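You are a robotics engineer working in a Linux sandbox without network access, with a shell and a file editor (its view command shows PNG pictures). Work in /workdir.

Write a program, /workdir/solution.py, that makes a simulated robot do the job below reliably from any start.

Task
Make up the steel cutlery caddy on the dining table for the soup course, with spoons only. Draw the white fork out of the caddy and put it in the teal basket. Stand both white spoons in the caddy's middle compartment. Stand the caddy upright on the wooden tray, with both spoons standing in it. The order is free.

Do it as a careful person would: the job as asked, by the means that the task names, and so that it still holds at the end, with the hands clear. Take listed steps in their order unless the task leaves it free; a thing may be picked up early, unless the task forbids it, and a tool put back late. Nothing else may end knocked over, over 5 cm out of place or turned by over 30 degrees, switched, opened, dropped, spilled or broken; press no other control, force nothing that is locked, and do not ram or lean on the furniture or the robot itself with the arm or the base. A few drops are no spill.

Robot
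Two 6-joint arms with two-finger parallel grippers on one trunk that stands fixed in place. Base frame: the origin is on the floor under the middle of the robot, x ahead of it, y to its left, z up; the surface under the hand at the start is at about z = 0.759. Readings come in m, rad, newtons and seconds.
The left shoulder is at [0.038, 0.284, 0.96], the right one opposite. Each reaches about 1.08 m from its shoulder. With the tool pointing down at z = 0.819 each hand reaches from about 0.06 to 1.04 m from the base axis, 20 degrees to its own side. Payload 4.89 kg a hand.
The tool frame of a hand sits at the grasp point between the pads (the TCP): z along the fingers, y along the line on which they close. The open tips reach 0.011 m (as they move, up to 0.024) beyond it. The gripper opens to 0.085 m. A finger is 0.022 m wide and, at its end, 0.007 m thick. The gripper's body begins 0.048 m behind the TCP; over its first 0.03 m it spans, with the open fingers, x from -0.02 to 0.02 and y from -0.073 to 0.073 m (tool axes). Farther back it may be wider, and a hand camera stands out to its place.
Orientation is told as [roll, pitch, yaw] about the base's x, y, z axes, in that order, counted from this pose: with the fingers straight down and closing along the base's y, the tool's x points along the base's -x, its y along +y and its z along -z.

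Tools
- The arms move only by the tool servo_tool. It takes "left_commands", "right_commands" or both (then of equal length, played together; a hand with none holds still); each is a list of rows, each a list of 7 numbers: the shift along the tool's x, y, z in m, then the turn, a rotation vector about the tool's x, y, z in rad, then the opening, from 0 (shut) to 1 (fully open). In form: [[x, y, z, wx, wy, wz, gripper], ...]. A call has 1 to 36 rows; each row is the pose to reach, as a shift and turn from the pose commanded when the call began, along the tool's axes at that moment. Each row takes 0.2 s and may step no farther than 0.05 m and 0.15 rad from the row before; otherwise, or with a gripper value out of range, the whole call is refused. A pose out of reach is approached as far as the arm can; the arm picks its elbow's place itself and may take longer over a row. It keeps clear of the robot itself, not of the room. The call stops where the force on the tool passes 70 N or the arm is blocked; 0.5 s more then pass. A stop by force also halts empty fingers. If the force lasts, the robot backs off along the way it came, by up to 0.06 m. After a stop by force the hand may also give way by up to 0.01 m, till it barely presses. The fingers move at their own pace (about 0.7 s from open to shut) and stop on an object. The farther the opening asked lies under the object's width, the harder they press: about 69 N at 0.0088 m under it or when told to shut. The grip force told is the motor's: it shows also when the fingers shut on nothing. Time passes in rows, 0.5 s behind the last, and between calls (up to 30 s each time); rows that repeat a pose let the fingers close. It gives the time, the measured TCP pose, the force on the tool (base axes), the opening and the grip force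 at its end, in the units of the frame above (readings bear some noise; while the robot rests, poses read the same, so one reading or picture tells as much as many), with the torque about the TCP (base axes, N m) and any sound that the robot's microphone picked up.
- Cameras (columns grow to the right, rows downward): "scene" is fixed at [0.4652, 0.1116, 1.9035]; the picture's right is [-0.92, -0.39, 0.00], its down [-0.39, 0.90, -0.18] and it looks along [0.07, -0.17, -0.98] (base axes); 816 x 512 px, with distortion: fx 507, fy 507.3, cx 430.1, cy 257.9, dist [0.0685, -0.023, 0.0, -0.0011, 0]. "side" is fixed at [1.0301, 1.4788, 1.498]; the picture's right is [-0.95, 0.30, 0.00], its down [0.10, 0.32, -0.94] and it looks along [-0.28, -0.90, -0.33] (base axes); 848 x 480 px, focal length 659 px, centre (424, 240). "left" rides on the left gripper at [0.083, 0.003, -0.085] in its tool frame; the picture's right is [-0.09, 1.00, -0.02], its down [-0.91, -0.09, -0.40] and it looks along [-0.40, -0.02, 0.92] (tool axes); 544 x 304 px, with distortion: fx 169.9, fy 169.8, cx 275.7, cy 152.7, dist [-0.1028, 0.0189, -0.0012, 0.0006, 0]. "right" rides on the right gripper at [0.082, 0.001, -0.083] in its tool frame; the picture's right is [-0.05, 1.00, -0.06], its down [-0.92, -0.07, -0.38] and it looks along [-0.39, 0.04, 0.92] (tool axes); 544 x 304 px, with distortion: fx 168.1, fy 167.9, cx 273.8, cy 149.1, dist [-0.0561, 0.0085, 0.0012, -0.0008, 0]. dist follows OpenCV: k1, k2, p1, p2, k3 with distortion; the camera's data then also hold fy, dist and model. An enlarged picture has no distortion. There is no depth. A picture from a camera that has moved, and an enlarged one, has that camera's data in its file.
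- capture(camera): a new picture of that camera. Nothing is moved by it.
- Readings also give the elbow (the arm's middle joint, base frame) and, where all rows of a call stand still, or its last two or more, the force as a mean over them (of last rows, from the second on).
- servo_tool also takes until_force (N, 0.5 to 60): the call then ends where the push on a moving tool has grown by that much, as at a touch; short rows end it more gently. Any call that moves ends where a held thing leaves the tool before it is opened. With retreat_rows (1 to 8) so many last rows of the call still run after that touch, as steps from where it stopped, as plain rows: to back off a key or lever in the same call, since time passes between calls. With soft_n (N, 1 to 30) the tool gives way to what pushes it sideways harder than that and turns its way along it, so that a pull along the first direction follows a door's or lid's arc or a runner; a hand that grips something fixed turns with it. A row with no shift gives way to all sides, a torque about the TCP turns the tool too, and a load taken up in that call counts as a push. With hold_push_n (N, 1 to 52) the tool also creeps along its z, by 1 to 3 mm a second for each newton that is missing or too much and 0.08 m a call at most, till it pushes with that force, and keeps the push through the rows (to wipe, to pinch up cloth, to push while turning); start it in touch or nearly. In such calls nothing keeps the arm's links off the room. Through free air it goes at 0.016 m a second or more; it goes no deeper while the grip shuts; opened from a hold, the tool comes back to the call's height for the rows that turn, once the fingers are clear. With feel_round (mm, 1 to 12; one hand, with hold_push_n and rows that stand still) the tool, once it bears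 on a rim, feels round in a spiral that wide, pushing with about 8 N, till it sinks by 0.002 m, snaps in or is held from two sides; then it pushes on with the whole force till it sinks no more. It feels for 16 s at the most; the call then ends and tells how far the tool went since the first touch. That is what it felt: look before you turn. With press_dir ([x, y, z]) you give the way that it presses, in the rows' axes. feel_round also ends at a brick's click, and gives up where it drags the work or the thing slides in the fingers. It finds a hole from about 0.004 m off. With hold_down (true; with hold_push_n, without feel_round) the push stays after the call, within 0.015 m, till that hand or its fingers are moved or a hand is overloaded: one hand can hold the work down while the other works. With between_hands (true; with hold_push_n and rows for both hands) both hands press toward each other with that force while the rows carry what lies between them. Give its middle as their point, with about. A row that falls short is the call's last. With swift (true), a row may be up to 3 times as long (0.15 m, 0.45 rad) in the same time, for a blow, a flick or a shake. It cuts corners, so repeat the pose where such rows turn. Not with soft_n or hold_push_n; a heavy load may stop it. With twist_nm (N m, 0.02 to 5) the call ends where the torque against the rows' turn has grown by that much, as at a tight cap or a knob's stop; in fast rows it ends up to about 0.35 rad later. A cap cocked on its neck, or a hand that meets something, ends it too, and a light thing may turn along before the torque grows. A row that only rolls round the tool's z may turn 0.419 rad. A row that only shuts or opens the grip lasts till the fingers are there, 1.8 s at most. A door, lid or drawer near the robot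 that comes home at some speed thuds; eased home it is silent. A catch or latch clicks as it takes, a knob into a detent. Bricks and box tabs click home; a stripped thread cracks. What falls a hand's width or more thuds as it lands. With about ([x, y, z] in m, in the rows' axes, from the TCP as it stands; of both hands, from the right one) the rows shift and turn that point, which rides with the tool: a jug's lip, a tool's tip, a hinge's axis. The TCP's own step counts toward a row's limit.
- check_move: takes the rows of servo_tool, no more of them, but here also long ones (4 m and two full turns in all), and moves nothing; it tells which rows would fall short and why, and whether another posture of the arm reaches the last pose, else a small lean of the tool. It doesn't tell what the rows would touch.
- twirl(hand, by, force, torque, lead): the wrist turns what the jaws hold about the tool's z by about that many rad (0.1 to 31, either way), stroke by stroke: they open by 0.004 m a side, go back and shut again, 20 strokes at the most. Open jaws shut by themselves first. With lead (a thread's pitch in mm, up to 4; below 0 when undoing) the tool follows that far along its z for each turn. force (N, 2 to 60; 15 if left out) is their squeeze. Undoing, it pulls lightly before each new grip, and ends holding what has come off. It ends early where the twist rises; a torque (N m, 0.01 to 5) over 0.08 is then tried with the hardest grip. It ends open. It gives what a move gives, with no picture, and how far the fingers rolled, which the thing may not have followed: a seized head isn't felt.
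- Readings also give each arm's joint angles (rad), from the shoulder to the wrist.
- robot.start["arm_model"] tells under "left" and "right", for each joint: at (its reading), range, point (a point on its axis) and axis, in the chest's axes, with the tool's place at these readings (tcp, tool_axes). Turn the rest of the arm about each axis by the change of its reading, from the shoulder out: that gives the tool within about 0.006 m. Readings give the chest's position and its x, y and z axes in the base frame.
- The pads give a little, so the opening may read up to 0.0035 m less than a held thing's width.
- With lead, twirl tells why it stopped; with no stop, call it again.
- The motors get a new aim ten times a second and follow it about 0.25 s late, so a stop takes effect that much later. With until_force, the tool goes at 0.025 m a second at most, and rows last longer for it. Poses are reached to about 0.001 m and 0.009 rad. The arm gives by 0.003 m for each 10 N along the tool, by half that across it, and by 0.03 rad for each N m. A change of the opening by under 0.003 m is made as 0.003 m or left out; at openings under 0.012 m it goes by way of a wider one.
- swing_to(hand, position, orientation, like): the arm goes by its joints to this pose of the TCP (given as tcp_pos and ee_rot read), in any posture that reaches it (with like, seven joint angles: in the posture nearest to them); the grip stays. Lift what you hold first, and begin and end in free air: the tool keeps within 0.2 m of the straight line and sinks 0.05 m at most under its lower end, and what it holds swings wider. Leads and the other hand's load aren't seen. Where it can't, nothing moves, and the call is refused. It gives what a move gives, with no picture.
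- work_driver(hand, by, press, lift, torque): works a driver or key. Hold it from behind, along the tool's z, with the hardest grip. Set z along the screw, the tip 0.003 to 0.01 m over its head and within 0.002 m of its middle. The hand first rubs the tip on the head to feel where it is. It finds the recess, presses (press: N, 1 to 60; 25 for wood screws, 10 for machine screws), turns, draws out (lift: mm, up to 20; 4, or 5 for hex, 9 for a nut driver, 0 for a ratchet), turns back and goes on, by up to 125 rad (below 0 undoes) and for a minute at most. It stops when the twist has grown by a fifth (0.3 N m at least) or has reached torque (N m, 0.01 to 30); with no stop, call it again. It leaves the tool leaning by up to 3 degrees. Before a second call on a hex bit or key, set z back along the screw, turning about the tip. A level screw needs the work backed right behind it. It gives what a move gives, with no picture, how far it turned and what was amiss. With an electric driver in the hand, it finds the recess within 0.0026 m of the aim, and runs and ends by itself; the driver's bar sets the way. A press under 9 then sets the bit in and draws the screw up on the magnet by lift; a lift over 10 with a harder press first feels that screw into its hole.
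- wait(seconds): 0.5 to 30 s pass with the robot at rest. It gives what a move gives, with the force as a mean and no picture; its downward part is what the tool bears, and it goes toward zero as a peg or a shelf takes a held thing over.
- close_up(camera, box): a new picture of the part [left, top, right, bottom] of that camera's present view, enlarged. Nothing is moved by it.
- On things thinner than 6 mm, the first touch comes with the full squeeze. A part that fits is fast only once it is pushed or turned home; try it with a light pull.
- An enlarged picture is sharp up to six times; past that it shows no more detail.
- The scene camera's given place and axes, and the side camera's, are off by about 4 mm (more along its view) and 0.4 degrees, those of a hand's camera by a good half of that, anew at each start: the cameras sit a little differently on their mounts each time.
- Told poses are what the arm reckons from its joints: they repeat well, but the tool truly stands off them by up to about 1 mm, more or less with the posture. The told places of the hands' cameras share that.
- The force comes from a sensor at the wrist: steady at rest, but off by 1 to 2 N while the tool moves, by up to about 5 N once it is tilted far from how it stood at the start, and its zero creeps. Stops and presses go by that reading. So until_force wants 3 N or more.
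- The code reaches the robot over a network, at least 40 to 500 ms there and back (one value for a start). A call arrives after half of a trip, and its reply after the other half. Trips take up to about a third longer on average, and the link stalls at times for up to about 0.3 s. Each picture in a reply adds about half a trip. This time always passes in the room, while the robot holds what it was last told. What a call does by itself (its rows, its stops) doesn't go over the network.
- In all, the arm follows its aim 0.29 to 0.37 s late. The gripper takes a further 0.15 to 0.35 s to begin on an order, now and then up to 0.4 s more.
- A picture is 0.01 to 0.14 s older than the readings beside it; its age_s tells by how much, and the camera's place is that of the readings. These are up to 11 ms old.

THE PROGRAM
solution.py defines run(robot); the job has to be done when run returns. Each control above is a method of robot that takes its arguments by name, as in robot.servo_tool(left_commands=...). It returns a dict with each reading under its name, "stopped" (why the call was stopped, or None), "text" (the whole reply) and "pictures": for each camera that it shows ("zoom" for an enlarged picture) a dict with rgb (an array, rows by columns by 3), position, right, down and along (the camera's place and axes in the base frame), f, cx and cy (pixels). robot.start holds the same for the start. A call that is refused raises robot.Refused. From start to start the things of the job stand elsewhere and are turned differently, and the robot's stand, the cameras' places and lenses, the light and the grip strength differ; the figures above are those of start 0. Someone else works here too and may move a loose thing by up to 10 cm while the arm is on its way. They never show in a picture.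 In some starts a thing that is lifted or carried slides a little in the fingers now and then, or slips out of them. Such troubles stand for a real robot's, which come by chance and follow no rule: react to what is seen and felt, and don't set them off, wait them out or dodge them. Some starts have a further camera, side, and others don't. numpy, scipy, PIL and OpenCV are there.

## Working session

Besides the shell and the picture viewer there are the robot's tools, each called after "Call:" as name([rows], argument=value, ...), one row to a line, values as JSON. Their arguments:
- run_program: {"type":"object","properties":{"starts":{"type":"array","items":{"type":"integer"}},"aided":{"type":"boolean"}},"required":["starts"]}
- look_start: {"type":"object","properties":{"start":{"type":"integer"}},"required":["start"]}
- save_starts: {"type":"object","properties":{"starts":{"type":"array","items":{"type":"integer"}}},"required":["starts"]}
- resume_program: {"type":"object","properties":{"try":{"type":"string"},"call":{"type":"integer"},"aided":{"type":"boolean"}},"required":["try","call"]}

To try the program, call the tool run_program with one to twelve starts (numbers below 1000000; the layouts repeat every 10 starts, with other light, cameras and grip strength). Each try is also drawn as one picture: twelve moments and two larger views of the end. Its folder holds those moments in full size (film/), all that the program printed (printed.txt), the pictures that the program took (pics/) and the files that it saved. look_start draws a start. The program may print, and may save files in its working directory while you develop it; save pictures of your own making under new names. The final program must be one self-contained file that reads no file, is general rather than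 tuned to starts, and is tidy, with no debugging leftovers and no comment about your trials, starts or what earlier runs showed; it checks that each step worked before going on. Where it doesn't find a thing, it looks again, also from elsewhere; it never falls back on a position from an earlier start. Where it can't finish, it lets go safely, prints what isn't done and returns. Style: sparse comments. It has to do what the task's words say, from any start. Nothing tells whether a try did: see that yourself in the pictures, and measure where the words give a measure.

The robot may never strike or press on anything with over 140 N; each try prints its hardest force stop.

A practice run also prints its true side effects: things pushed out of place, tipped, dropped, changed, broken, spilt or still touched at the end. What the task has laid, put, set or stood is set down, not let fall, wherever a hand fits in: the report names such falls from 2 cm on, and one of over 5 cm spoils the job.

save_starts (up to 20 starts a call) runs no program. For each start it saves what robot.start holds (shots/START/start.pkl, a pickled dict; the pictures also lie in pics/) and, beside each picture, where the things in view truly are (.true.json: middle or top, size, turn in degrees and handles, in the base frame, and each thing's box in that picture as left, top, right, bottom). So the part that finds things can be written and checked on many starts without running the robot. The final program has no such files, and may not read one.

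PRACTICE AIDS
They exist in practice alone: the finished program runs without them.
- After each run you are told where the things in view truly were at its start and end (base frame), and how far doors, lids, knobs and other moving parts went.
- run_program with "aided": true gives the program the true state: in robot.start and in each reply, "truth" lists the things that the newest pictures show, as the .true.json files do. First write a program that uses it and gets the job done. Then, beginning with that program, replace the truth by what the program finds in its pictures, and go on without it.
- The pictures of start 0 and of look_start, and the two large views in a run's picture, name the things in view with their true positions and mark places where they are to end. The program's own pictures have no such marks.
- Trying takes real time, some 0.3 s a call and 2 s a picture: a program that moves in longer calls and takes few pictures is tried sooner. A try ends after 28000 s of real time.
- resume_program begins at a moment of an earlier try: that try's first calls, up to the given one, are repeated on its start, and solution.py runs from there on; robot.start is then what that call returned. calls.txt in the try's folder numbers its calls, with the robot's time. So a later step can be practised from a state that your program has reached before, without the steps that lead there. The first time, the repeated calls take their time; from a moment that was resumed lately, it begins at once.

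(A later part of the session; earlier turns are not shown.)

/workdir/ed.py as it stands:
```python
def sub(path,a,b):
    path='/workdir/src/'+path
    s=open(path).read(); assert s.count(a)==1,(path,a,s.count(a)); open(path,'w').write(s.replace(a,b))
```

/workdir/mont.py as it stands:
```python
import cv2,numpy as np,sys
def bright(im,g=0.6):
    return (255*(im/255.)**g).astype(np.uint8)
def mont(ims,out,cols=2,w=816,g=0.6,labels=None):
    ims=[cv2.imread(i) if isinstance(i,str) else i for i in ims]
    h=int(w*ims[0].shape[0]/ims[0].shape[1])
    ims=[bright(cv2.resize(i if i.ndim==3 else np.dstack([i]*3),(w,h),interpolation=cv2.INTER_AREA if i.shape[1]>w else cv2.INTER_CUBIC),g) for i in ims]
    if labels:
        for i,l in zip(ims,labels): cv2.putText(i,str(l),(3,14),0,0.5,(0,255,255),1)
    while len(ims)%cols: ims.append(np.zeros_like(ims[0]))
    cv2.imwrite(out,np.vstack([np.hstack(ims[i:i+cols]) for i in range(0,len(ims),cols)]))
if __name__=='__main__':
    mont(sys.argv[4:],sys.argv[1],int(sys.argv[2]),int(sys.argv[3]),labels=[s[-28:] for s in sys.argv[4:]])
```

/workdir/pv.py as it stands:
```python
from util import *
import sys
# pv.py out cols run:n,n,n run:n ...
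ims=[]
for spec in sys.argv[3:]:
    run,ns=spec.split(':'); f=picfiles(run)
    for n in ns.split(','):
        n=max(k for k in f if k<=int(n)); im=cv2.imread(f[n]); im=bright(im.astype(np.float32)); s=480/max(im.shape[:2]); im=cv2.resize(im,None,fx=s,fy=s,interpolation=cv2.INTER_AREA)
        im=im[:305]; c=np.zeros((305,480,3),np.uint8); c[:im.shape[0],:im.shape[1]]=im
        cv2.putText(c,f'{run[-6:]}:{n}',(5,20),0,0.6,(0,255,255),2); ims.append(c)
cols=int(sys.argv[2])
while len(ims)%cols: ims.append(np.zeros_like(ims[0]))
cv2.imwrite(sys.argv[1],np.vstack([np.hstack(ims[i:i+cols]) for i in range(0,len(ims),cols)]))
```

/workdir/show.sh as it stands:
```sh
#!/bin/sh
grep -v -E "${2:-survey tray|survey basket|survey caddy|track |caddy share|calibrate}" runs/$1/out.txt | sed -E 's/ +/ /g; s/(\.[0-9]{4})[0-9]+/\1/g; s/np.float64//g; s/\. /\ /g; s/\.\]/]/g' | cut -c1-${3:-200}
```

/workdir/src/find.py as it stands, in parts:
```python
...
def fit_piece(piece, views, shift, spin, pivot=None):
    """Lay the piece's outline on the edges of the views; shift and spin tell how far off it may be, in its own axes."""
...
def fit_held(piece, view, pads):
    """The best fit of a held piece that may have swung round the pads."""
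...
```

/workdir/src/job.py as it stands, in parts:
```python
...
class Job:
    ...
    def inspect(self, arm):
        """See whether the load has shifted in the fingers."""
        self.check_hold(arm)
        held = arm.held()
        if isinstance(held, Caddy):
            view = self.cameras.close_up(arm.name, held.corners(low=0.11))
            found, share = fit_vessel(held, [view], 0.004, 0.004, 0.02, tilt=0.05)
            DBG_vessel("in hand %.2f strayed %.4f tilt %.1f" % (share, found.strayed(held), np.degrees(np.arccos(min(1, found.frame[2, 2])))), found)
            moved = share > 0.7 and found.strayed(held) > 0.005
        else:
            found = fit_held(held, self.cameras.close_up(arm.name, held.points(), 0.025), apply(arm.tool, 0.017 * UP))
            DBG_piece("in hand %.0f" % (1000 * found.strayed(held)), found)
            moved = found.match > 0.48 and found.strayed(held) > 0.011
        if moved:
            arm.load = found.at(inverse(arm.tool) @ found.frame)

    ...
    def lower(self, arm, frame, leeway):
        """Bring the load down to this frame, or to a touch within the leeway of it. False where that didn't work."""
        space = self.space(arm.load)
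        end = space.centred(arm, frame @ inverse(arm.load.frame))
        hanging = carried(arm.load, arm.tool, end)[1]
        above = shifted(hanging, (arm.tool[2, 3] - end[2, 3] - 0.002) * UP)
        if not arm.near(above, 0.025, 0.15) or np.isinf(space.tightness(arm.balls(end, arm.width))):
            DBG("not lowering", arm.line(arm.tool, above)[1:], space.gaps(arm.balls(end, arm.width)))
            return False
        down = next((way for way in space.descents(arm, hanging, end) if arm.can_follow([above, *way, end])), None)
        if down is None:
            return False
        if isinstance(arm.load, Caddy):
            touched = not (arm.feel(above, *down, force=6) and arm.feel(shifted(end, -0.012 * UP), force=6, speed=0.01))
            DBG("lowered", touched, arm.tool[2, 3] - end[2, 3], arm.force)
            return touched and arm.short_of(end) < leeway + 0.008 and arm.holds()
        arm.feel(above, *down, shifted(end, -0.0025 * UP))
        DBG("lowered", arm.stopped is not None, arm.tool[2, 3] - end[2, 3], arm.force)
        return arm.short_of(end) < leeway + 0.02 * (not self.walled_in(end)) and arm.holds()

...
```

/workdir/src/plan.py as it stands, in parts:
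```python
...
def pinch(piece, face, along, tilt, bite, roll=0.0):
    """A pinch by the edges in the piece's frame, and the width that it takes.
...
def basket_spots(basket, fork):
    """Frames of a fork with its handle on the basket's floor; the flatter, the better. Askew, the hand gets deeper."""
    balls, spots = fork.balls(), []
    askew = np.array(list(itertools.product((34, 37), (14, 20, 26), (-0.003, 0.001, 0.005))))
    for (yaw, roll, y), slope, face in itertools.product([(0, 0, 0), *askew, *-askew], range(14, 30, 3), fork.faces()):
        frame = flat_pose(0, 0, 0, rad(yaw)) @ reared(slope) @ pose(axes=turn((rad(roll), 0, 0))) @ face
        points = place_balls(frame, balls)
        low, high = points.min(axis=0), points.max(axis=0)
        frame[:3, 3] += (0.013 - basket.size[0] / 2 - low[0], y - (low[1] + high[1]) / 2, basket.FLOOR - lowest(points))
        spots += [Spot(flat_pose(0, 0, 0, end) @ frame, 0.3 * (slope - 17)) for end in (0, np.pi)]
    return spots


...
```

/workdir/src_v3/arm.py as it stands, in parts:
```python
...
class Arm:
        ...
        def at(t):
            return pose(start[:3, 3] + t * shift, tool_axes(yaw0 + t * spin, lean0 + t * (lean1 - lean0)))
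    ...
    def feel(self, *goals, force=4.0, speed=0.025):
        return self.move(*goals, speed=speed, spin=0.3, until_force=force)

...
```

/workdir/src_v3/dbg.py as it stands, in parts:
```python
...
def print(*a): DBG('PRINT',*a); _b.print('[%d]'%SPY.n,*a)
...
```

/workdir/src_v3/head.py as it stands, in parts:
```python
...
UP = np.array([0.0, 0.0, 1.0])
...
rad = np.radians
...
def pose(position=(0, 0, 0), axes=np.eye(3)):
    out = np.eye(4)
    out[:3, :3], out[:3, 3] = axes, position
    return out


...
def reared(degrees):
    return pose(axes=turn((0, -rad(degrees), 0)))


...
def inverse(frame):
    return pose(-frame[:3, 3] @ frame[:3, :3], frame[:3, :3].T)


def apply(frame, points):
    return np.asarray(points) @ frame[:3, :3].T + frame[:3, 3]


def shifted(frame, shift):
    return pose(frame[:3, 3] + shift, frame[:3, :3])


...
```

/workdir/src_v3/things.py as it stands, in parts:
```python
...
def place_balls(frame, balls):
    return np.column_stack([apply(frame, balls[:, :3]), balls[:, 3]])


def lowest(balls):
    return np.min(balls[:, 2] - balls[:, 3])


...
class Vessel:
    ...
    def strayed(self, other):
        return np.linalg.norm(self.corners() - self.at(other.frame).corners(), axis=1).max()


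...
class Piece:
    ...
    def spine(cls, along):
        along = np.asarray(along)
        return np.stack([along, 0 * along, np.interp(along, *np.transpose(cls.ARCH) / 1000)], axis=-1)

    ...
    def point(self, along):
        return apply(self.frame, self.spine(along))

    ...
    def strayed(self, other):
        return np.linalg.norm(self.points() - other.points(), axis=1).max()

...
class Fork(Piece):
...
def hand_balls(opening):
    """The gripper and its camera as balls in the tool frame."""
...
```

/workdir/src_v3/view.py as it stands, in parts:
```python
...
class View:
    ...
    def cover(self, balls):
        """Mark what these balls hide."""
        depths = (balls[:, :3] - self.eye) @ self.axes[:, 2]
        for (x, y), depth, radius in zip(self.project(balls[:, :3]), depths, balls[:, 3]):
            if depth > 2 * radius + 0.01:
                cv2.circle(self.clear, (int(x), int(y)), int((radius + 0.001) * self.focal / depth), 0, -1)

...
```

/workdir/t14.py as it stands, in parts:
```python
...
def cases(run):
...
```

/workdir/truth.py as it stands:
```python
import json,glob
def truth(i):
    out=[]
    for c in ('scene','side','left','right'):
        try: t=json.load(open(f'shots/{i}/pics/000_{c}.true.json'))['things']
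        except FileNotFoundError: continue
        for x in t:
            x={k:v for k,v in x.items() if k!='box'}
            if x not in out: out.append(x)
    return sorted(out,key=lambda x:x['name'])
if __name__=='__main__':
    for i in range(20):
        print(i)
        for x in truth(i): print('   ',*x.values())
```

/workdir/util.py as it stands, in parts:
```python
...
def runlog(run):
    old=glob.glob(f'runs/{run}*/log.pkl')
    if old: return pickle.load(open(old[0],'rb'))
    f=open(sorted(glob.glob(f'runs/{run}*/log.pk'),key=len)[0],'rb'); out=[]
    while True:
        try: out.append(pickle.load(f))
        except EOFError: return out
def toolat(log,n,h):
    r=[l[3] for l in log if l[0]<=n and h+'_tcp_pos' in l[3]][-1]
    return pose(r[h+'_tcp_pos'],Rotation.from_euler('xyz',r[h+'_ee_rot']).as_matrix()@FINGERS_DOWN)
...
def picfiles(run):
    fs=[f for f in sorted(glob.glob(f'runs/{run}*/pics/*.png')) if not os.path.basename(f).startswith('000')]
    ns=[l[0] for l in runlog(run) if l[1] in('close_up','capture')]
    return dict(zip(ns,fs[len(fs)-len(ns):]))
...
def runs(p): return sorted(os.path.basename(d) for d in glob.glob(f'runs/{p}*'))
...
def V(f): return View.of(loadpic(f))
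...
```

View /workdir/v/c.png

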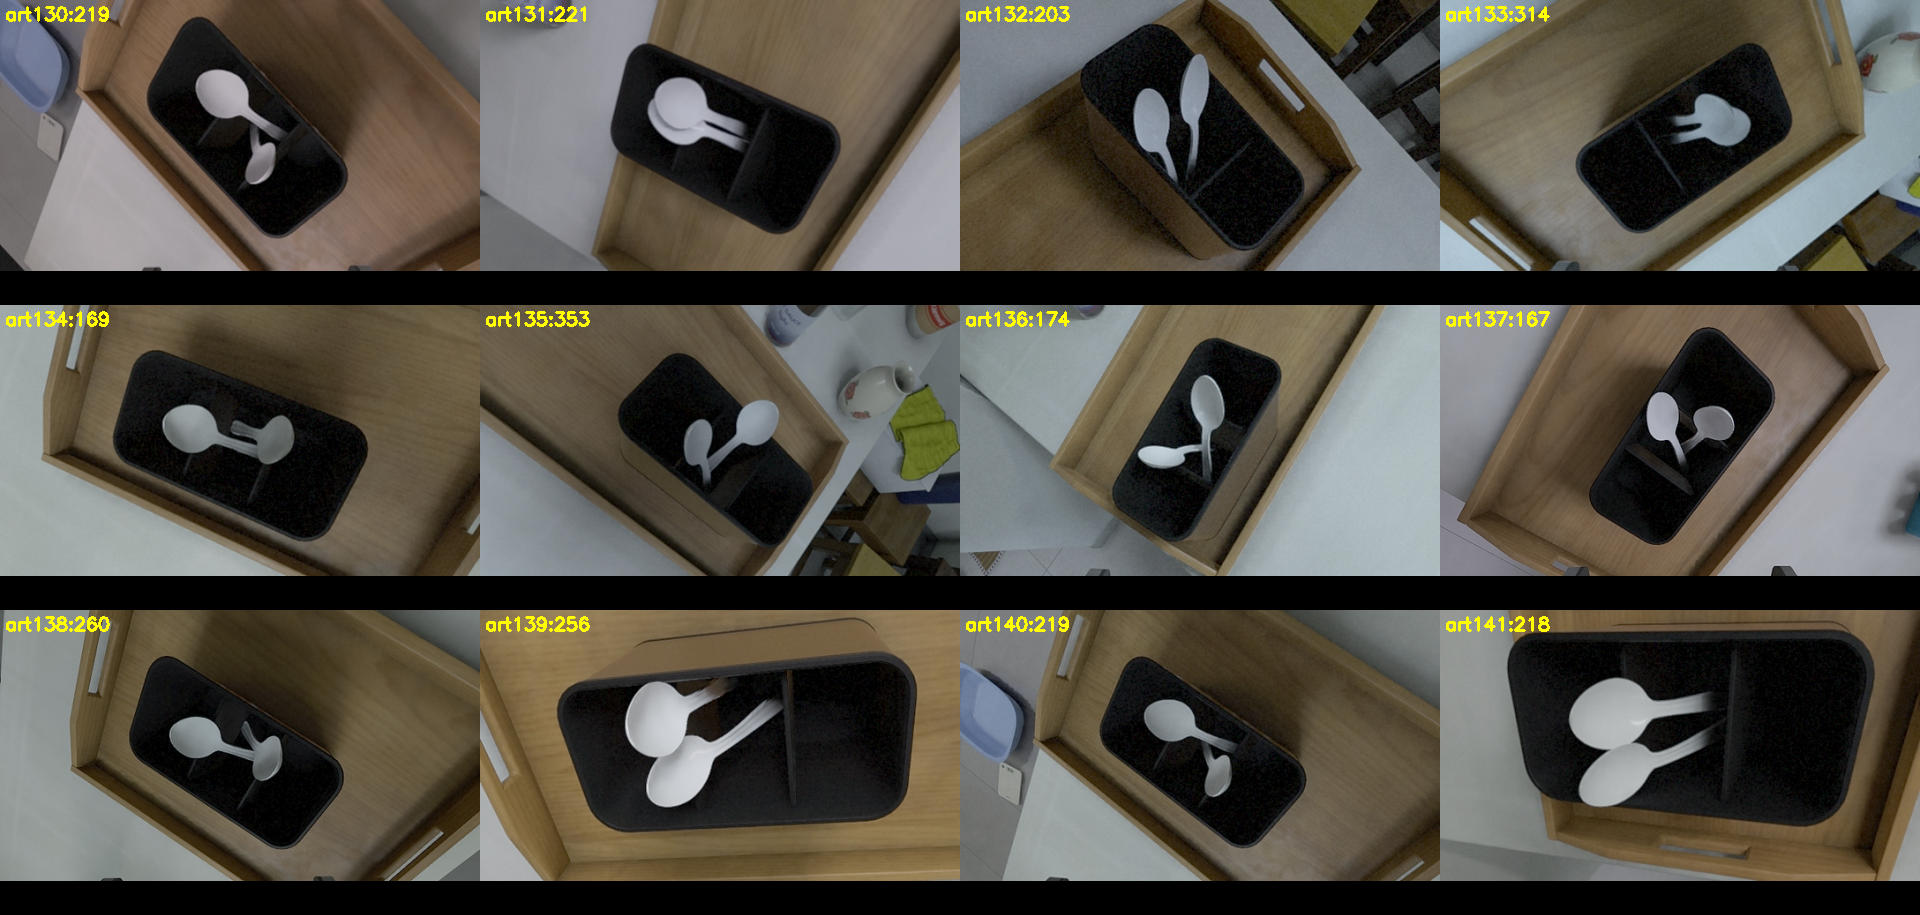

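```bash
cd /workdir && ./show.sh 019_start135 "survey|track |caddy share|calibrate|known|guesses|contents" | sed -n '1,/^\[2[0-2][0-9] /p' | cut -c1-175 | head -90
```

```text
[17 18s] standing head[-58 -40 131] foot[-60 6 10] fork m0.71 [ 0.645 -0.293 0.885] tilt 69 up 0.36 
[18 18s] plan 2.80 right pad [90 1 14] tilt 42 roll -6 open 0.018 lean 27 -> 33 slack 0.73 0.88 spot [-91 48 4] yaw -34 elev 14 face 1
[21 38s] recheck fork m0.74 [ 0.646 -0.294 0.884] tilt 69 up 0.36 
[24 43s] recheck fork m0.73 [ 0.647 -0.295 0.886] tilt 69 up 0.37 
[26 50s] at grasp False [-0.4695 0.5776 0.2083] [1.1 1.5 0.8]
[27 52s] gripped 0.0092 45.9 0.0095 [-0.5695 0.5776 0.2083] [1.16 1.73 0.91]
[32 56s] in hand 2 fork m0.73 [ 0.577 -0.441 1.017] tilt 68 up 0.37 
[35 68s] servo_tool stopped in row 20 (right hand): the force on the tool changed by as much as was asked; the commanded pose now lies on the row's line, as far along as the t
[35 68s] lowered True 0.0226 [-0.6 -1.2 0.1]
[40 72s] in hand 16 fork m0.80 [ 0.578 -0.443 0.936] tilt 24 up 0.89 
[40 72s] not lowering ((0.0078), (0.1790)) [ 0.1853 -0.0017 0.0536]
[45 76s] in hand 13 fork m0.76 [ 0.571 -0.441 0.951] tilt 30 up 0.80 
[45 76s] not lowering ((0.0058), (0.1881)) [ 0.1968 -0.003 0.0568]
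[50 80s] in hand 4 fork m0.72 [ 0.566 -0.446 0.958] tilt 27 up 0.81 
[52 86s] servo_tool stopped in row 17 (right hand): the force on the tool changed by as much as was asked; the commanded pose now lies on the row's line, as far along as the t
[52 86s] lowered True 0.0703 [-0.4 -1.9 0 ]
[52 86s] PRINT Looking again: the fork did not go down into its place.
[57 96s] servo_tool stopped in row 16 (right hand): the force on the tool changed by as much as was asked; the commanded pose now lies on the row's line, as far along as the t
[57 96s] lowered True 0.0723 [ 0.6 0.3 -0.1]
[58 97s] servo_tool stopped in row 5 (right hand): the force on the tool changed by as much as was asked; the commanded pose now lies on the row's line, as far along as the to
[59 99s] released 0.0136 0.014 [0.23 0.38 0 ]
[73 114s] standing head[-61 33 117] foot[-71 -38 9] fork m0.56 [ 0.599 -0.237 0.872] tilt 57 up -0.08 
[73 114s] standing head[-55 22 128] foot[-68 -30 9] spoon m0.70 [ 0.61 -0.242 0.882] tilt 65 up 0.14 
[73 114s] standing head[-64 -21 125] foot[-75 37 9] spoon m0.51 [ 0.629 -0.282 0.879] tilt 61 up 0.23 
[74 114s] plan 12.83 right pad [144 -1 -1] tilt 35 roll 6 open 0.037 lean 61 -> 21 slack 0.14 0.84 spot [-91 -47 7] yaw 32 elev 25 face -1
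[78 141s] recheck fork m0.59 [ 0.603 -0.236 0.871] tilt 56 up -0.07 
[81 146s] recheck fork m0.59 [ 0.604 -0.236 0.872] tilt 55 up -0.07 
[83 152s] at grasp False [0.6867 0.5755 0.1131] [4 2.1 1.9]
[84 154s] gripped 0.0189 0.0 0.0245 [0.5867 0.5755 0.2131] [4.06 2.16 1.94]
[85 156s] PRINT Looking again: the fingers did not close on the fork as they should.
[100 175s] standing head[-46 20 125] foot[-71 -35 9] spoon m0.65 [ 0.621 -0.242 0.878] tilt 61 up 0.21 
[100 175s] standing head[-53 30 117] foot[-68 -40 9] fork m0.60 [ 0.61 -0.239 0.871] tilt 57 up -0.05 
[100 175s] standing head[-60 -28 119] foot[-71 40 9] spoon m0.63 [ 0.64 -0.288 0.873] tilt 59 up -0.10 
[101 175s] plan 24.64 right pad [141 -1 1] tilt 53 roll 14 open 0.037 lean 53 -> 29 slack 0.30 0.93 spot [-91 44 7] yaw -36 elev 34 face -1
[104 198s] recheck fork m0.56 [ 0.612 -0.238 0.869] tilt 56 up -0.07 
[107 203s] recheck fork m0.55 [ 0.614 -0.238 0.869] tilt 55 up -0.07 
[109 209s] at grasp False [-0.7502 0.5939 -0.3501] [3.6 2.9 1.8]
[110 211s] gripped 0.0189 0.1 0.0245 [-0.8502 0.5939 -0.3501] [3.47 2.98 1.78]
[111 213s] PRINT Looking again: the fingers did not close on the fork as they should.
[126 231s] standing head[-41 25 121] foot[-76 -31 9] spoon m0.70 [ 0.626 -0.241 0.875] tilt 61 up -0.11 
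[126 231s] standing head[-37 21 116] foot[-80 -39 9] fork m0.67 [ 0.632 -0.241 0.871] tilt 55 up 0.21 
[126 231s] standing head[-53 -23 124] foot[-56 37 9] spoon m0.69 [ 0.648 -0.285 0.879] tilt 63 up -0.04 
[126 231s] PRINT No fork is found that a hand can take now.
[139 265s] standing head[-38 25 123] foot[-63 -33 9] spoon m0.70 [ 0.629 -0.239 0.877] tilt 60 up 0.16 
[139 265s] standing head[-49 -9 131] foot[-83 -38 9] spoon m0.71 [ 0.642 -0.272 0.885] tilt 72 up -0.13 
[139 265s] standing head[-47 25 120] foot[-64 -39 9] fork m0.60 [ 0.622 -0.244 0.875] tilt 59 up -0.02 
[139 265s] PRINT No spoon is found that a hand can take now.
[152 299s] standing head[-39 24 120] foot[-67 -38 9] spoon m0.70 [ 0.628 -0.24 0.874] tilt 59 up -0.04 
[152 299s] standing head[-49 -9 131] foot[-83 -40 9] spoon m0.74 [ 0.642 -0.272 0.885] tilt 72 up -0.15 
[152 299s] standing head[-36 23 115] foot[-80 -39 9] fork m0.68 [ 0.632 -0.239 0.869] tilt 54 up 0.20 
[153 299s] plan 10.42 right pad [ 0 -43 100] tilt -0 roll 0 open 0.018 lean 0 -> 0 slack 1.00 0.37 spot [-70 48 9] yaw 180 elev 0 face 1
[159 328s] at grasp False [-0.2818 0.1487 -0.7742] [-0.2 -0.2 0.7]
[160 330s] gripped 0.0039 57.5 0.004 [-0.1818 0.1487 -0.7742] [-0.12 -0.1 0.96]
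[166 342s] in hand 0.90 strayed 0.0056 tilt 1.9 caddy [ 0.969 -0.349 0.822] -97 
[169 349s] servo_tool stopped in row 10 (right hand): the force on the tool changed by as much as was asked; the commanded pose now lies on the row's line, as far along as the
[169 349s] lowered True -0.0018 [ 0.3 0.1 -1.2]
[170 349s] gone? [] 0.9475
[171 352s] released 0.014 0.014 [-0.09 -0.02 0.21]
[186 370s] standing head[-68 -32 116] foot[-39 38 10] fork m0.75 [ 0.941 -0.279 0.879] tilt 54 up 0.59 
[187 370s] plan 12.39 right pad [145 1 14] tilt 60 roll -6 open 0.037 lean 6 -> 31 slack 0.32 1.03 spot [-90 0 4] yaw 0 elev 29 face 1
[193 392s] recheck fork m0.70 [ 0.941 -0.279 0.878] tilt 54 up 0.59 
[197 395s] recheck fork m0.71 [ 0.941 -0.279 0.877] tilt 53 up 0.60 
[199 402s] at grasp False [0.0871 0.6063 0.4194] [0.4 0.2 0.5]
[200 404s] gripped 0.0223 17.1 0.0245 [ 0.1871 -0.1937 1.3194] [0.62 0.48 2.62]
```

```bash
cd /workdir && ./show.sh 019_start141 "survey|track |caddy share|calibrate|known|guesses|contents" | head -16 | cut -c1-175; grep -h END runs/019*/out.txt | cut -c1-40 | tr '\n' ' '
```

```text
[19 26s] standing head[-58 -41 131] foot[-60 6 10] fork m0.71 [ 0.863 -0.093 0.889] tilt 68 up 0.37 
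[20 26s] plan 2.81 right pad [90 1 14] tilt 42 roll -6 open 0.018 lean 27 -> 33 slack 0.56 0.89 spot [91 47 5] yaw -146 elev 14 face 1
[23 42s] recheck fork m0.71 [ 0.863 -0.094 0.89 ] tilt 68 up 0.38 
[26 47s] recheck fork m0.69 [ 0.864 -0.093 0.891] tilt 68 up 0.38 
[28 53s] at grasp False [-0.2045 -0.0774 0.0918] [-0.1 0.8 -0.9]
[29 56s] gripped 0.0092 57.0 0.0095 [-0.2045 -0.0774 0.0918] [-0.15 0.65 -0.83]
[34 62s] in hand 6 fork m0.55 [ 0.929 -0.331 0.93 ] tilt 10 up 0.89 
[36 70s] servo_tool stopped in row 30 (right hand): the force on the tool changed by as much as was asked; the commanded pose now lies on the row's line, as far along as the t
[36 70s] lowered True 0.0034 [-0.4 0.1 0.7]
[37 70s] gone? [] 0.9196
[38 72s] released 0.014 0.014 [-0.19 0.07 0.36]
[58 102s] in basket 0.9801 2372.0
[61 109s] examined spoon m0.83 [0.664 0.133 0.769] tilt 0 up 1.00 
[64 111s] examined spoon m0.83 [0.664 0.133 0.77 ] tilt -0 up 1.00 
[65 111s] plan 2.09 right pad [90 0 16] tilt 54 roll 0 open 0.023 lean 54 -> 24 slack 0.35 0.72 spot [ 4 0 10] yaw 0 elev 78 face 1
[68 124s] recheck spoon m0.83 [0.664 0.133 0.77 ] tilt -0 up 1.00 
[221 490s] END [] cpu 67 [223 523s] END [] cpu 60 [205 397s] END [] cpu 66 [316 667s] END [] cpu 77 [171 314s] END [] cpu 58 [355 707s] END [] cpu 182 [176 374s] END [] cpu 55 [169 322s] END [] cpu 56 [262 497s] END [] cpu 84 [258 546s] END [] cpu 72 [221 431s] END [] cpu 73 [220 431s] END [] cpu 64 
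```

```bash
cd /workdir && python3 pv.py v/d.png 4 019_start135:32,40,50,70,73,97,100,186; python3 - <<'EOF'
from util import *
for n,k,a,r in runlog('019_start135'):
    if 28<=n<=60 and k=='servo_tool': print(n,a,r['right_tcp_pos'],r['right_ee_rot'],r['right_wrist_force'],r['right_width'],(r['stopped'] or '')[:20])
EOF
```

```text
29 {} [0.63, -0.2687, 0.9993] [-0.058, -0.468, -1.021] [0.9, 2.4, 0.6] 0.0092 
30 {} [0.549, -0.4265, 0.9984] [-0.059, -0.464, -0.498] [1.3, 2.2, 0.4] 0.0092 
34 {'until_force': 4.0} [0.5484, -0.4272, 0.8934] [-0.066, -0.457, -0.487] [1.3, 2.1, 0.6] 0.0092 
35 {'until_force': 4.0} [0.5478, -0.427, 0.83] [-0.37, 0.431, -0.586] [-0.6, -1.2, 0.1] 0.0092 stopped in row 20 (r
37 {} [0.5487, -0.426, 0.9432] [-0.385, 0.447, -0.591] [-0.2, -0.9, -0.5] 0.0092 
38 {} [0.5487, -0.4272, 0.9433] [-0.386, 0.448, -0.603] [-0.5, -1.4, -0.3] 0.0092 
42 {} [0.5485, -0.4269, 0.9534] [-0.459, 0.428, -0.613] [-0.2, -1.1, 0.1] 0.0092 
43 {} [0.5439, -0.4262, 0.9542] [-0.48, 0.426, -0.714] [-0.2, -1.3, 0.1] 0.0092 
47 {} [0.5444, -0.4263, 0.9625] [-0.548, 0.412, -0.726] [-0.3, -1.7, 0.2] 0.0092 
48 {} [0.5416, -0.4267, 0.9625] [-0.553, 0.413, -0.878] [-0.2, -1.7, 0.3] 0.0092 
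52 {'until_force': 4.0} [0.5419, -0.4199, 0.8977] [-0.546, 0.426, -0.873] [-0.4, -1.9, 0.0] 0.0092 stopped in row 17 (r
54 {} [0.5416, -0.4188, 1.0017] [-0.068, -0.152, -0.745] [0.6, 0.6, 0.1] 0.0092 
55 {} [0.6324, -0.2728, 1.0007] [-0.071, -0.147, -1.054] [0.3, 0.2, 0.4] 0.0092 
57 {'until_force': 4.0} [0.6299, -0.269, 0.9428] [-0.057, -0.138, -1.047] [0.6, 0.3, -0.1] 0.0092 stopped in row 16 (r
58 {'until_force': 4.0} [0.6293, -0.2683, 0.937] [-0.057, -0.14, -1.047] [0.6, 0.3, -0.2] 0.0092 stopped in row 5 (ri
59 {} [0.6293, -0.2685, 0.9368] [-0.058, -0.142, -1.047] [0.3, 0.4, 0.1] 0.0136 
60 {} [0.6293, -0.2684, 0.9704] [-0.058, -0.142, -1.047] [0.6, 0.6, 0.0] 0.0136 
```

View /workdir/v/d.png

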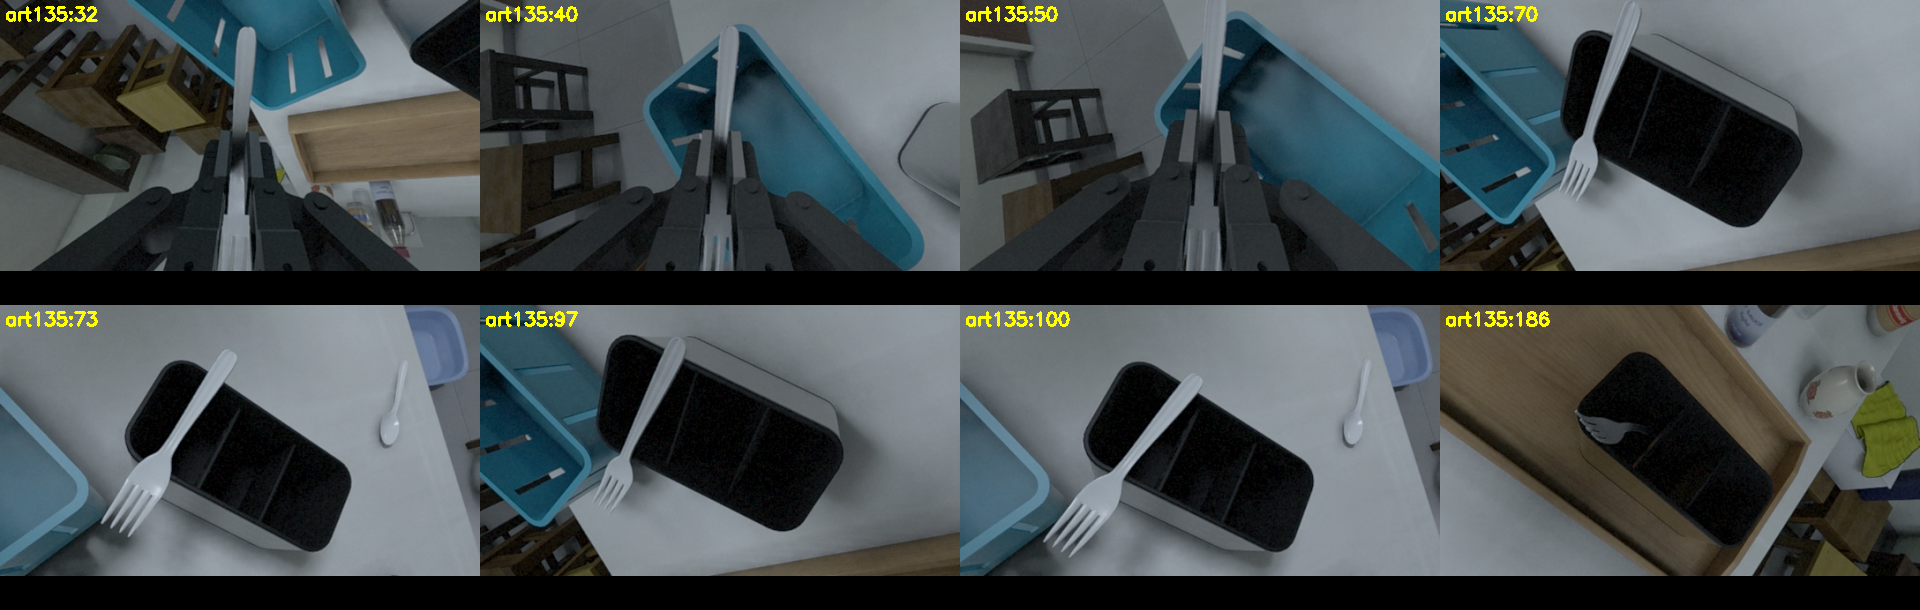

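```bash
cd /workdir && cat ih.py t16.py | head -50; cat > t17.py <<'EOF'
from t4 import *
run='019_start135'; log=runlog(run); pf=picfiles(run)
tool,w=pinch(Fork,np.eye(4),0.095,rad(42),0.01,rad(-6))
for n in (32,40,45,50):
    T=toolat(log,n,'right'); v=V(pf[n]); v.cover(place_balls(T,hand_balls(0.009)))
    p=Fork(T@inverse(tool)); pads=apply(T,0.017*UP); pv=apply(inverse(p.frame),pads)[0]; H=pose(p.spine(pv))
    out=[]
    for a in (-15,0,10,20,30,40,50,60):
        g=p.at(p.frame@H@reared(a)@inverse(H)); f=fit_piece(g,[v],(0.004,0.0006,0.002),(0.02,0.04,0.03),pv)
        X=inverse(p.frame)@f.frame
        out.append('%.0f/%.0f/%.0f:%.2f'%(np.degrees(np.arctan2(X[2,0],X[0,0])),*(1000*(apply(X,p.spine(pv))-p.spine(pv)))[::2],f.match))
    for a in (-25,-35,-45,-55):
        g=p.at(p.frame@H@reared(a)@inverse(H)); f=fit_piece(g,[v],(0.004,0.0006,0.002),(0.02,0.04,0.03),pv)
        X=inverse(p.frame)@f.frame
        out.append('%.0f/%.0f/%.0f:%.2f'%(np.degrees(np.arctan2(X[2,0],X[0,0])),*(1000*(apply(X,p.spine(pv))-p.spine(pv)))[::2],f.match))
    print(n,' '.join(out))
EOF
python3 t17.py; python3 ih.py 015 017 | cut -c1-200 | tail -40
```

```text
from util import *
import sys
for run in sys.argv[1:]:
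    log=runlog(run); print('==',run); cur={}
    for n,k,a,r in log:
        if k!='servo_tool' or 'truth' not in r: continue
        for h in ('left','right'):
            if r[h+'_grasp_force']<10:
                if h in cur: print(h[0],cur.pop(h),'END',n,r['clock'],'LOST' if r['stopped'] and 'left the tool' in r['stopped'] else '')
                continue
            T=toolat(log,n,h)
            ts=[t for t in r['truth'] if 'centre' in t and 'basket' not in t['name'] and (('cutlery' in t['name'])==(r[h+'_width']<0.006))]
            if not ts: continue
            t=min(ts,key=lambda t:np.linalg.norm(t['centre']-T[:3,3]))
            X=apply(inverse(T),t['centre'])*1000
            if h not in cur: cur[h]='%s %.0fN'%(t['name'][-5:],r[h+'_grasp_force'])
            cur[h]+=' | %.0fs %d,%d,%d'%(r['clock'],*X.round())
from t14 import *
for run in sys.argv[1:]:
    for n,held,true,tool,v in cases(run):
        if true.frame[2,0]<0.75: continue
        pivot=apply(inverse(held.frame)@tool,0.017*UP)[0]; P=pose(held.spine(pivot))
        pitch=lambda p:np.degrees(np.arcsin((inverse(held.frame)@p.frame)[2,0]))
        fe=lambda p:((p.point(0.)-true.point(0.))@true.frame[:3,:3]*1000).round().astype(int)
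        fs=[fit_piece(held.at(held.frame@P@reared(d)@inverse(P)),[v],(0.0008,0.0006,0.0005),(0.02,0.07,0.03),pivot) for d in (0,-15,15,30)]
        b=max(fs,key=lambda p:p.match-0.15*np.linalg.norm(p.frame[:3,0]-held.frame[:3,0]))
        if max(np.abs(fe(b)).max(),np.abs(fe(held)).max())>5: print(run[-3:],n,held.NAME,'true %3.0f'%pitch(true),'prior',fe(held),'best',fe(b),' '.join('%3.0f:%.2f'%(pitch(f),f.match) for f in fs))
32 -10/-2/-3:0.77 -2/-5/1:0.84 3/-8/4:0.83 17/-8/-2:0.73 28/-8/-3:0.68 39/-6/-3:0.68 48/-4/-2:0.65 60/1/1:0.54 -23/7/-5:0.63 -34/-5/3:0.46 -43/6/-1:0.41 -56/2/-1:0.40
40 -15/-1/-2:0.63 -1/-5/2:0.83 4/-9/3:0.81 16/-8/-2:0.79 27/-8/-1:0.75 38/-6/-2:0.65 49/-3/-0:0.63 59/-1/2:0.65 -24/-3/-1:0.55 -32/-2/1:0.51 -40/6/-4:0.46 -57/-4/2:0.38
45 -14/-4/2:0.60 -3/-5/0:0.77 8/-8/-1:0.77 17/-8/-1:0.72 32/-8/0:0.74 38/-6/1:0.75 46/-4/0:0.74 57/1/-2:0.64 -24/-5/-1:0.59 -31/-1/0:0.55 -40/2/1:0.44 -56/-4/3:0.41
50 -13/-4/0:0.67 1/-9/2:0.81 7/-10/1:0.79 15/-8/-1:0.75 30/-8/-1:0.74 40/-5/-3:0.54 48/-4/-6:0.56 60/-1/1:0.68 -24/-1/0:0.55 -33/-0/2:0.52 -41/2/-0:0.47 -53/2/-0:0.38
== 015
r  fork 22N | 50s 40,0,43 | 53s 40,0,43 | 56s 40,0,43 | 62s 39,0,43 | 67s 40,0,42 END 36 69.9 
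l spoon 32N | 135s -4,0,24 | 139s -4,0,25 | 142s -4,0,26 | 150s -5,0,26 END 79 152.4 
l spoon 32N | 222s -3,-1,27 | 226s -2,0,25 | 228s -2,0,25 | 236s -2,0,25 END 120 238.1 
l caddy 42N | 293s 26,43,47 | 296s 25,43,47 | 302s 27,44,47 | 307s 27,44,46 | 309s 26,44,46 END 154 312.2 
== 017
r  fork 19N | 46s -1,1,29 | 49s -2,1,29 | 53s -1,-1,26 | 59s -1,0,26 END 34 63.0 LOST
r spoon 19N | 113s 2,0,32 | 117s 1,0,31 | 120s 2,-1,32 | 128s 1,-1,31 END 75 130.3 
l spoon 18N | 188s 4,1,19 | 189s 5,1,18 | 194s 4,-1,19 | 197s 3,-1,19 END 112 199.0 
r spoon 20N | 253s -3,0,31 | 257s -4,0,31 | 261s -4,0,31 | 265s -3,1,31 | 272s -4,0,31 END 151 274.9 
r caddy 20N | 316s -1,-44,53 | 319s -1,-44,53 | 324s -1,-43,53 | 328s 0,-43,53 | 331s -1,-43,53 END 183 333.3 
```

```bash
cd /workdir && cat t14.py; cat > t16.py <<'EOF'
from t14 import *
out=[]
for run in sum([runs(p) for p in sys.argv[1:]],[]):
    for n,held,true,tool,v in cases(run):
        if true.frame[2,0]<0.75 or held.strayed(true)>0.08: continue
        pivot=apply(inverse(held.frame)@tool,0.017*UP)[0]; P=pose(held.spine(pivot))
        pitch=lambda p:np.degrees(np.arcsin((inverse(held.frame)@p.frame)[2,0]))
        sh=lambda p:((p.point(pivot)-held.point(pivot))@held.frame[:3,:3]*1000)[::2]
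        b=fit_held(held,v,apply(tool,0.017*UP))
        out.append('%s%s %.0f/%.0f/%.0f>%.0f'%(run[-3:],held.NAME[0],pitch(true),*sh(true),pitch(b)))
print(' | '.join(out))
EOF
(python3 t16.py 013 015 016 > /tmp/a.txt & python3 t16.py 017 018 > /tmp/b.txt; wait; cat /tmp/a.txt /tmp/b.txt)
```

```text
from t4 import *
import re
def cases(run):
    log=runlog(run); out=open(f'runs/{run}/out.txt').read().split('\n'); pf=picfiles(run)
    tr=lambda m:[x[3]['truth'] for x in log if x[0]<=m and x[1]=='servo_tool' and x[3].get('truth')][-1]
    rd=lambda m:[x[3] for x in log if x[0]<=m and x[1]=='servo_tool'][-1]
    for l in out:
        if 'gripped' in l: g=int(l[1:].split()[0])
        m=re.search('in hand (spoon|fork)',l)
        if m:
            n=int(l[1:].split()[0]); h='left' if rd(n)['left_grasp_force']>5 else 'right'
            def near(k):
                T=true_things(tr(k)); t=toolat(log,k,h); c=T['spoon'] if m.group(1)=='spoon' else [T['fork']]
                return min(c,key=lambda p:np.linalg.norm(p.middle()-t[:3,3])),t
            p0,t0=near(g-1); p1,t1=near(n)
            v=V(pf[n]); v.cover(place_balls(t1,hand_balls(0.009)))
            yield n,p0.at(t1@inverse(t0)@p0.frame),p1,t1,v
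if __name__=='__main__':
  for run in sys.argv[1:]:
    for n,held,true,tool,v in cases(run):
        pivot=apply(inverse(held.frame)@tool,0.017*UP)[0]; P=pose(held.spine(pivot))
        pitch=lambda p:np.degrees(np.arcsin((inverse(held.frame)@p.frame)[2,0]))
        row=[]
        for d in (-30,-15,0,15,30):
            f=fit_piece(held.at(held.frame@P@reared(d)@inverse(P)),[v],(0.003,0.0007,0.002),(0.03,0.08,0.03),pivot)
            row.append('%3.0f:%.2f'%(pitch(f),f.match))
        print(run[-3:],n,held.NAME,'true %3.0f'%pitch(true),' '.join(row))
t30f 0/-0/-0>-6 | t30s 0/0/-0>-4 | t30s -1/-0/0>-5 | t30s -1/0/-1>-4 | t31s -1/-0/0>-2 | t31s -1/2/0>-1 | t32f 0/3/-0>-1 | t32s -5/4/0>-7 | t32s -0/1/1>-6 | t33s -0/0/0>-1 | t33s -1/2/-1>-1 | t34f 0/4/0>1 | t34s -1/1/-0>-0 | t34s -1/1/0>0 | t34s -1/0/-1>0 | t35f -0/-1/-0>-1 | t35s -1/-0/-0>-3 | t35s -0/-0/-0>-2 | t36f -0/-0/-0>-1 | t36s 0/-1/-1>-4 | t36s -1/1/1>-5 | t37f -0/2/-1>2 | t37s -1/3/0>-1 | t37s -0/0/0>-2 | t38s -3/4/-2>-1 | t39f 0/-0/1>-2 | t39s -2/4/-0>-1 | t39s -4/3/0>-5 | 100f -0/-1/-1>-5 | 100s -1/0/-0>-1 | 101s -1/8/-0>3 | 101s -0/-1/0>1 | 102f -0/-1/-1>-1 | 102s 0/1/-0>-3 | 102s -0/0/0>-3 | 103s -0/-1/0>-5 | 103s 0/-1/1>-4 | 103s 0/-0/1>-3 | 104f 0/1/0>-0 | 104f 0/1/-0>-0 | 104s 0/0/-1>-1 | 104s -1/-1/-1>-3 | 105f 0/-1/-0>0 | 105f 1/-1/0>1 | 105s 0/-0/-0>-1 | 105s -0/2/-0>-1 | 106f 5/2/0>5 | 106f 5/3/-0>5 | 106s -0/-0/1>-4 | 106s -1/-0/-0>-3 | 107f -0/1/-0>1 | 107s 0/0/1>-5 | 107s -0/0/1>-6 | 109s -1/3/0>-0 | 109s -0/-1/0>-3 | t38f -0/-0/-1>-1 | t38f -0/-0/0>-1
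100f -0/-1/0>-4 | 100s -1/1/-1>-2 | 100s -0/1/-1>1 | 100s 1/-0/-1>-1 | 109f -7/-1/-2>-7 | 109s -1/4/1>-0 | 109s 0/0/0>-2 | 109s 1/-1/1>-2 | 109s 0/1/-0>-2 | 111s -1/0/1>-3 | 111s 0/-1/1>-2 | 112f 1/1/-2>-0 | 112f 1/0/-2>0 | 112f 1/1/-1>-0 | 112f 1/0/-2>2 | 112f 1/0/-2>1 | 112f -0/1/0>-1 | 112s -0/1/-0>-6 | 112s 0/0/0>-0 | 113s -1/4/0>-2 | 113s 0/2/-0>-1 | 114f 1/0/3>-4 | 114s -1/-0/0>-4 | 114s -0/0/-0>-6 | 115f 1/-0/-0>-2 | 115f 1/0/0>-2 | 115f 1/0/0>-3 | 115s -0/1/-1>-3 | 115s -1/0/0>-4 | 115s -1/0/-0>-5 | 116f 18/7/11>22 | 116f -3/-6/-0>-4 | 116s 0/3/-0>-2 | 116s -1/5/-1>-0 | 117f 0/2/0>1 | 117s 0/1/0>-5 | 117s -1/-1/0>-7 | t38f -3/2/2>-5 | t38s -0/-0/1>-4 | t38s -1/1/0>-3
```

```bash
cd /workdir && python3 - <<'EOF'
from ed import sub
sub('job.py','moved = found.match > 0.48 and found.strayed(held) > 0.011','moved = found.match > 0.48 and found.strayed(held) > 0.021')
sub('job.py','''        arm.feel(above, *down, shifted(end, -0.0025 * UP))
''','''        # Tilting shifts the force reading, so the turn is spread over several calls.
        all(arm.feel(*leg) for leg in ([above, *down[:3]], down[3:6], down[6:], [shifted(end, -0.0025 * UP)]))
''')
sub('plan.py','''        frame[:3, 3] += (0.013 - basket.size[0] / 2 - low[0], y - (low[1] + high[1]) / 2, basket.FLOOR - lowest(points))
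''','''        x = 0.01 + 0.1 * (1 - np.cos(rad(slope))) - basket.size[0] / 2
        frame[:3, 3] += (x - low[0], y - (low[1] + high[1]) / 2, basket.FLOOR - lowest(points))
''')
EOF
cat t4.py | head -60; cat t4all.sh; cat t9.py | head -40
```

```text
from util import *
import time,sys
for m in ('arm','plan','job'): exec(open(f'src/{m}.py').read())
src=open('src/dbg.py').read(); exec(src[src.index('def DBG_plan'):src.index('def DBG_end')])
class Fake:
    Refused=ValueError
    def __init__(s,k): s.start=pickle.load(open(f'shots/{k}/start.pkl','rb'))
    def check_move(s,**k): return {'text':''}
def mk(k):
    T=true_things(runlog(runs('006')[k])[0][3]['truth'])
    j=Job(Fake(k)); j.level=T['caddy'].frame[2,3]; j.vessels={Tray:T['tray'],Basket:T['basket'],Caddy:T['caddy']}
    for a in j.arms: a.tool=a.parking()
    for s in T['spoon']: s.frame=j.bed(s)
    return j,T
def gaps(j,thing,e):
    if not e: return
    sp=j.space(thing); g=e.grasp
    print('     gaps take',(sp.gaps(e.arm.balls(thing.frame@g.tool,g.opening))*1000).round(0),'put',(sp.gaps(e.arm.balls(j.place(e.goal,e.spot)@g.tool,g.width+RELEASE))*1000).round(0))
    return e
if __name__=='__main__':
  for k in map(int,sys.argv[1:]):
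    j,T=mk(k); print('== layout',k); t0=time.time(); C=T['caddy']
    j.contents=[T['fork'].at(inverse(C.frame)@T['fork'].frame)]
    gaps(j,T['fork'],j.plan(T['fork'],False,Basket)) or print('FORK FAIL'); j.contents=[]
    for s in T['spoon'][::-1 if os.environ.get('REV') else 1]:
        p=gaps(j,s,j.plan(s,True,Caddy))
        if not p or p.cost>AWKWARD:
            r=j.plan(s,True,None); print('   relocate',r is not None)
            if r: s=Spoon(r.spot.frame); p=gaps(j,s,j.plan(s,True,Caddy))
        if not p: print('SPOON FAIL'); continue
        f=p.spot.frame; el=np.degrees(np.arcsin(f[2,0])); f=f@reared((73-el)*np.sign(f[2,2])); f[2,3]=0.0095
        j.contents.append(Spoon(f))
    j.plan(C,False,Tray) or print('CADDY FAIL'); print('%.0fs'%(time.time()-t0))
#!/bin/sh
export OMP_NUM_THREADS=1
python3 t4.py 0 1 2 3 4 > /tmp/t4_a.txt 2>&1 &
python3 t4.py 5 6 7 8 9 > /tmp/t4_b.txt 2>&1; wait
cat /tmp/t4_a.txt /tmp/t4_b.txt | sed -E 's/ +/ /g; s/\. /\ /g; s/\.\]/]/g'
from t4 import *
from scipy.optimize import differential_evolution as de
B=Basket(np.eye(4)); f=Fork(np.eye(4)); fb=f.balls()
def cfg(v,tilt,bite,along):
    x,y,yaw,slope,roll=v
    fr=flat_pose(x,y,0,rad(yaw))@reared(slope)@pose(axes=turn((rad(roll),0,0)))@pose((-0.082,0,-0.006))
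    fr[2,3]+=B.FLOOR-lowest(place_balls(fr,fb))
    tool,w=pinch(f,np.eye(4),along,rad(tilt),bite)
    hb=place_balls(fr@tool,hand_balls(0.014))
    return apply(fr,(0.085,0,0.006))[2]-0.01, gap(B,hb), gap(B,place_balls(fr,fb)), lowest(hb), np.degrees(np.arccos(-(fr@tool)[2,2]))
for margin in (0.002,0.004):
  for tilt,bite in ((24,0.007),(36,0.007),(48,0.007)):
    def cost(v):
        h,g,gf,_,_=cfg(v,tilt,bite,0.1); return h+20*max(margin-g,0)+20*max(0.003-gf,0)
    r=de(cost,[(-0.04,0.04),(-0.04,0.04),(0,50),(3,35),(-45,45)],seed=1,maxiter=90,popsize=14,polish=False)
    print(margin,tilt,bite,r.x.round(3),np.round(cfg(r.x,tilt,bite,0.1),4))
```

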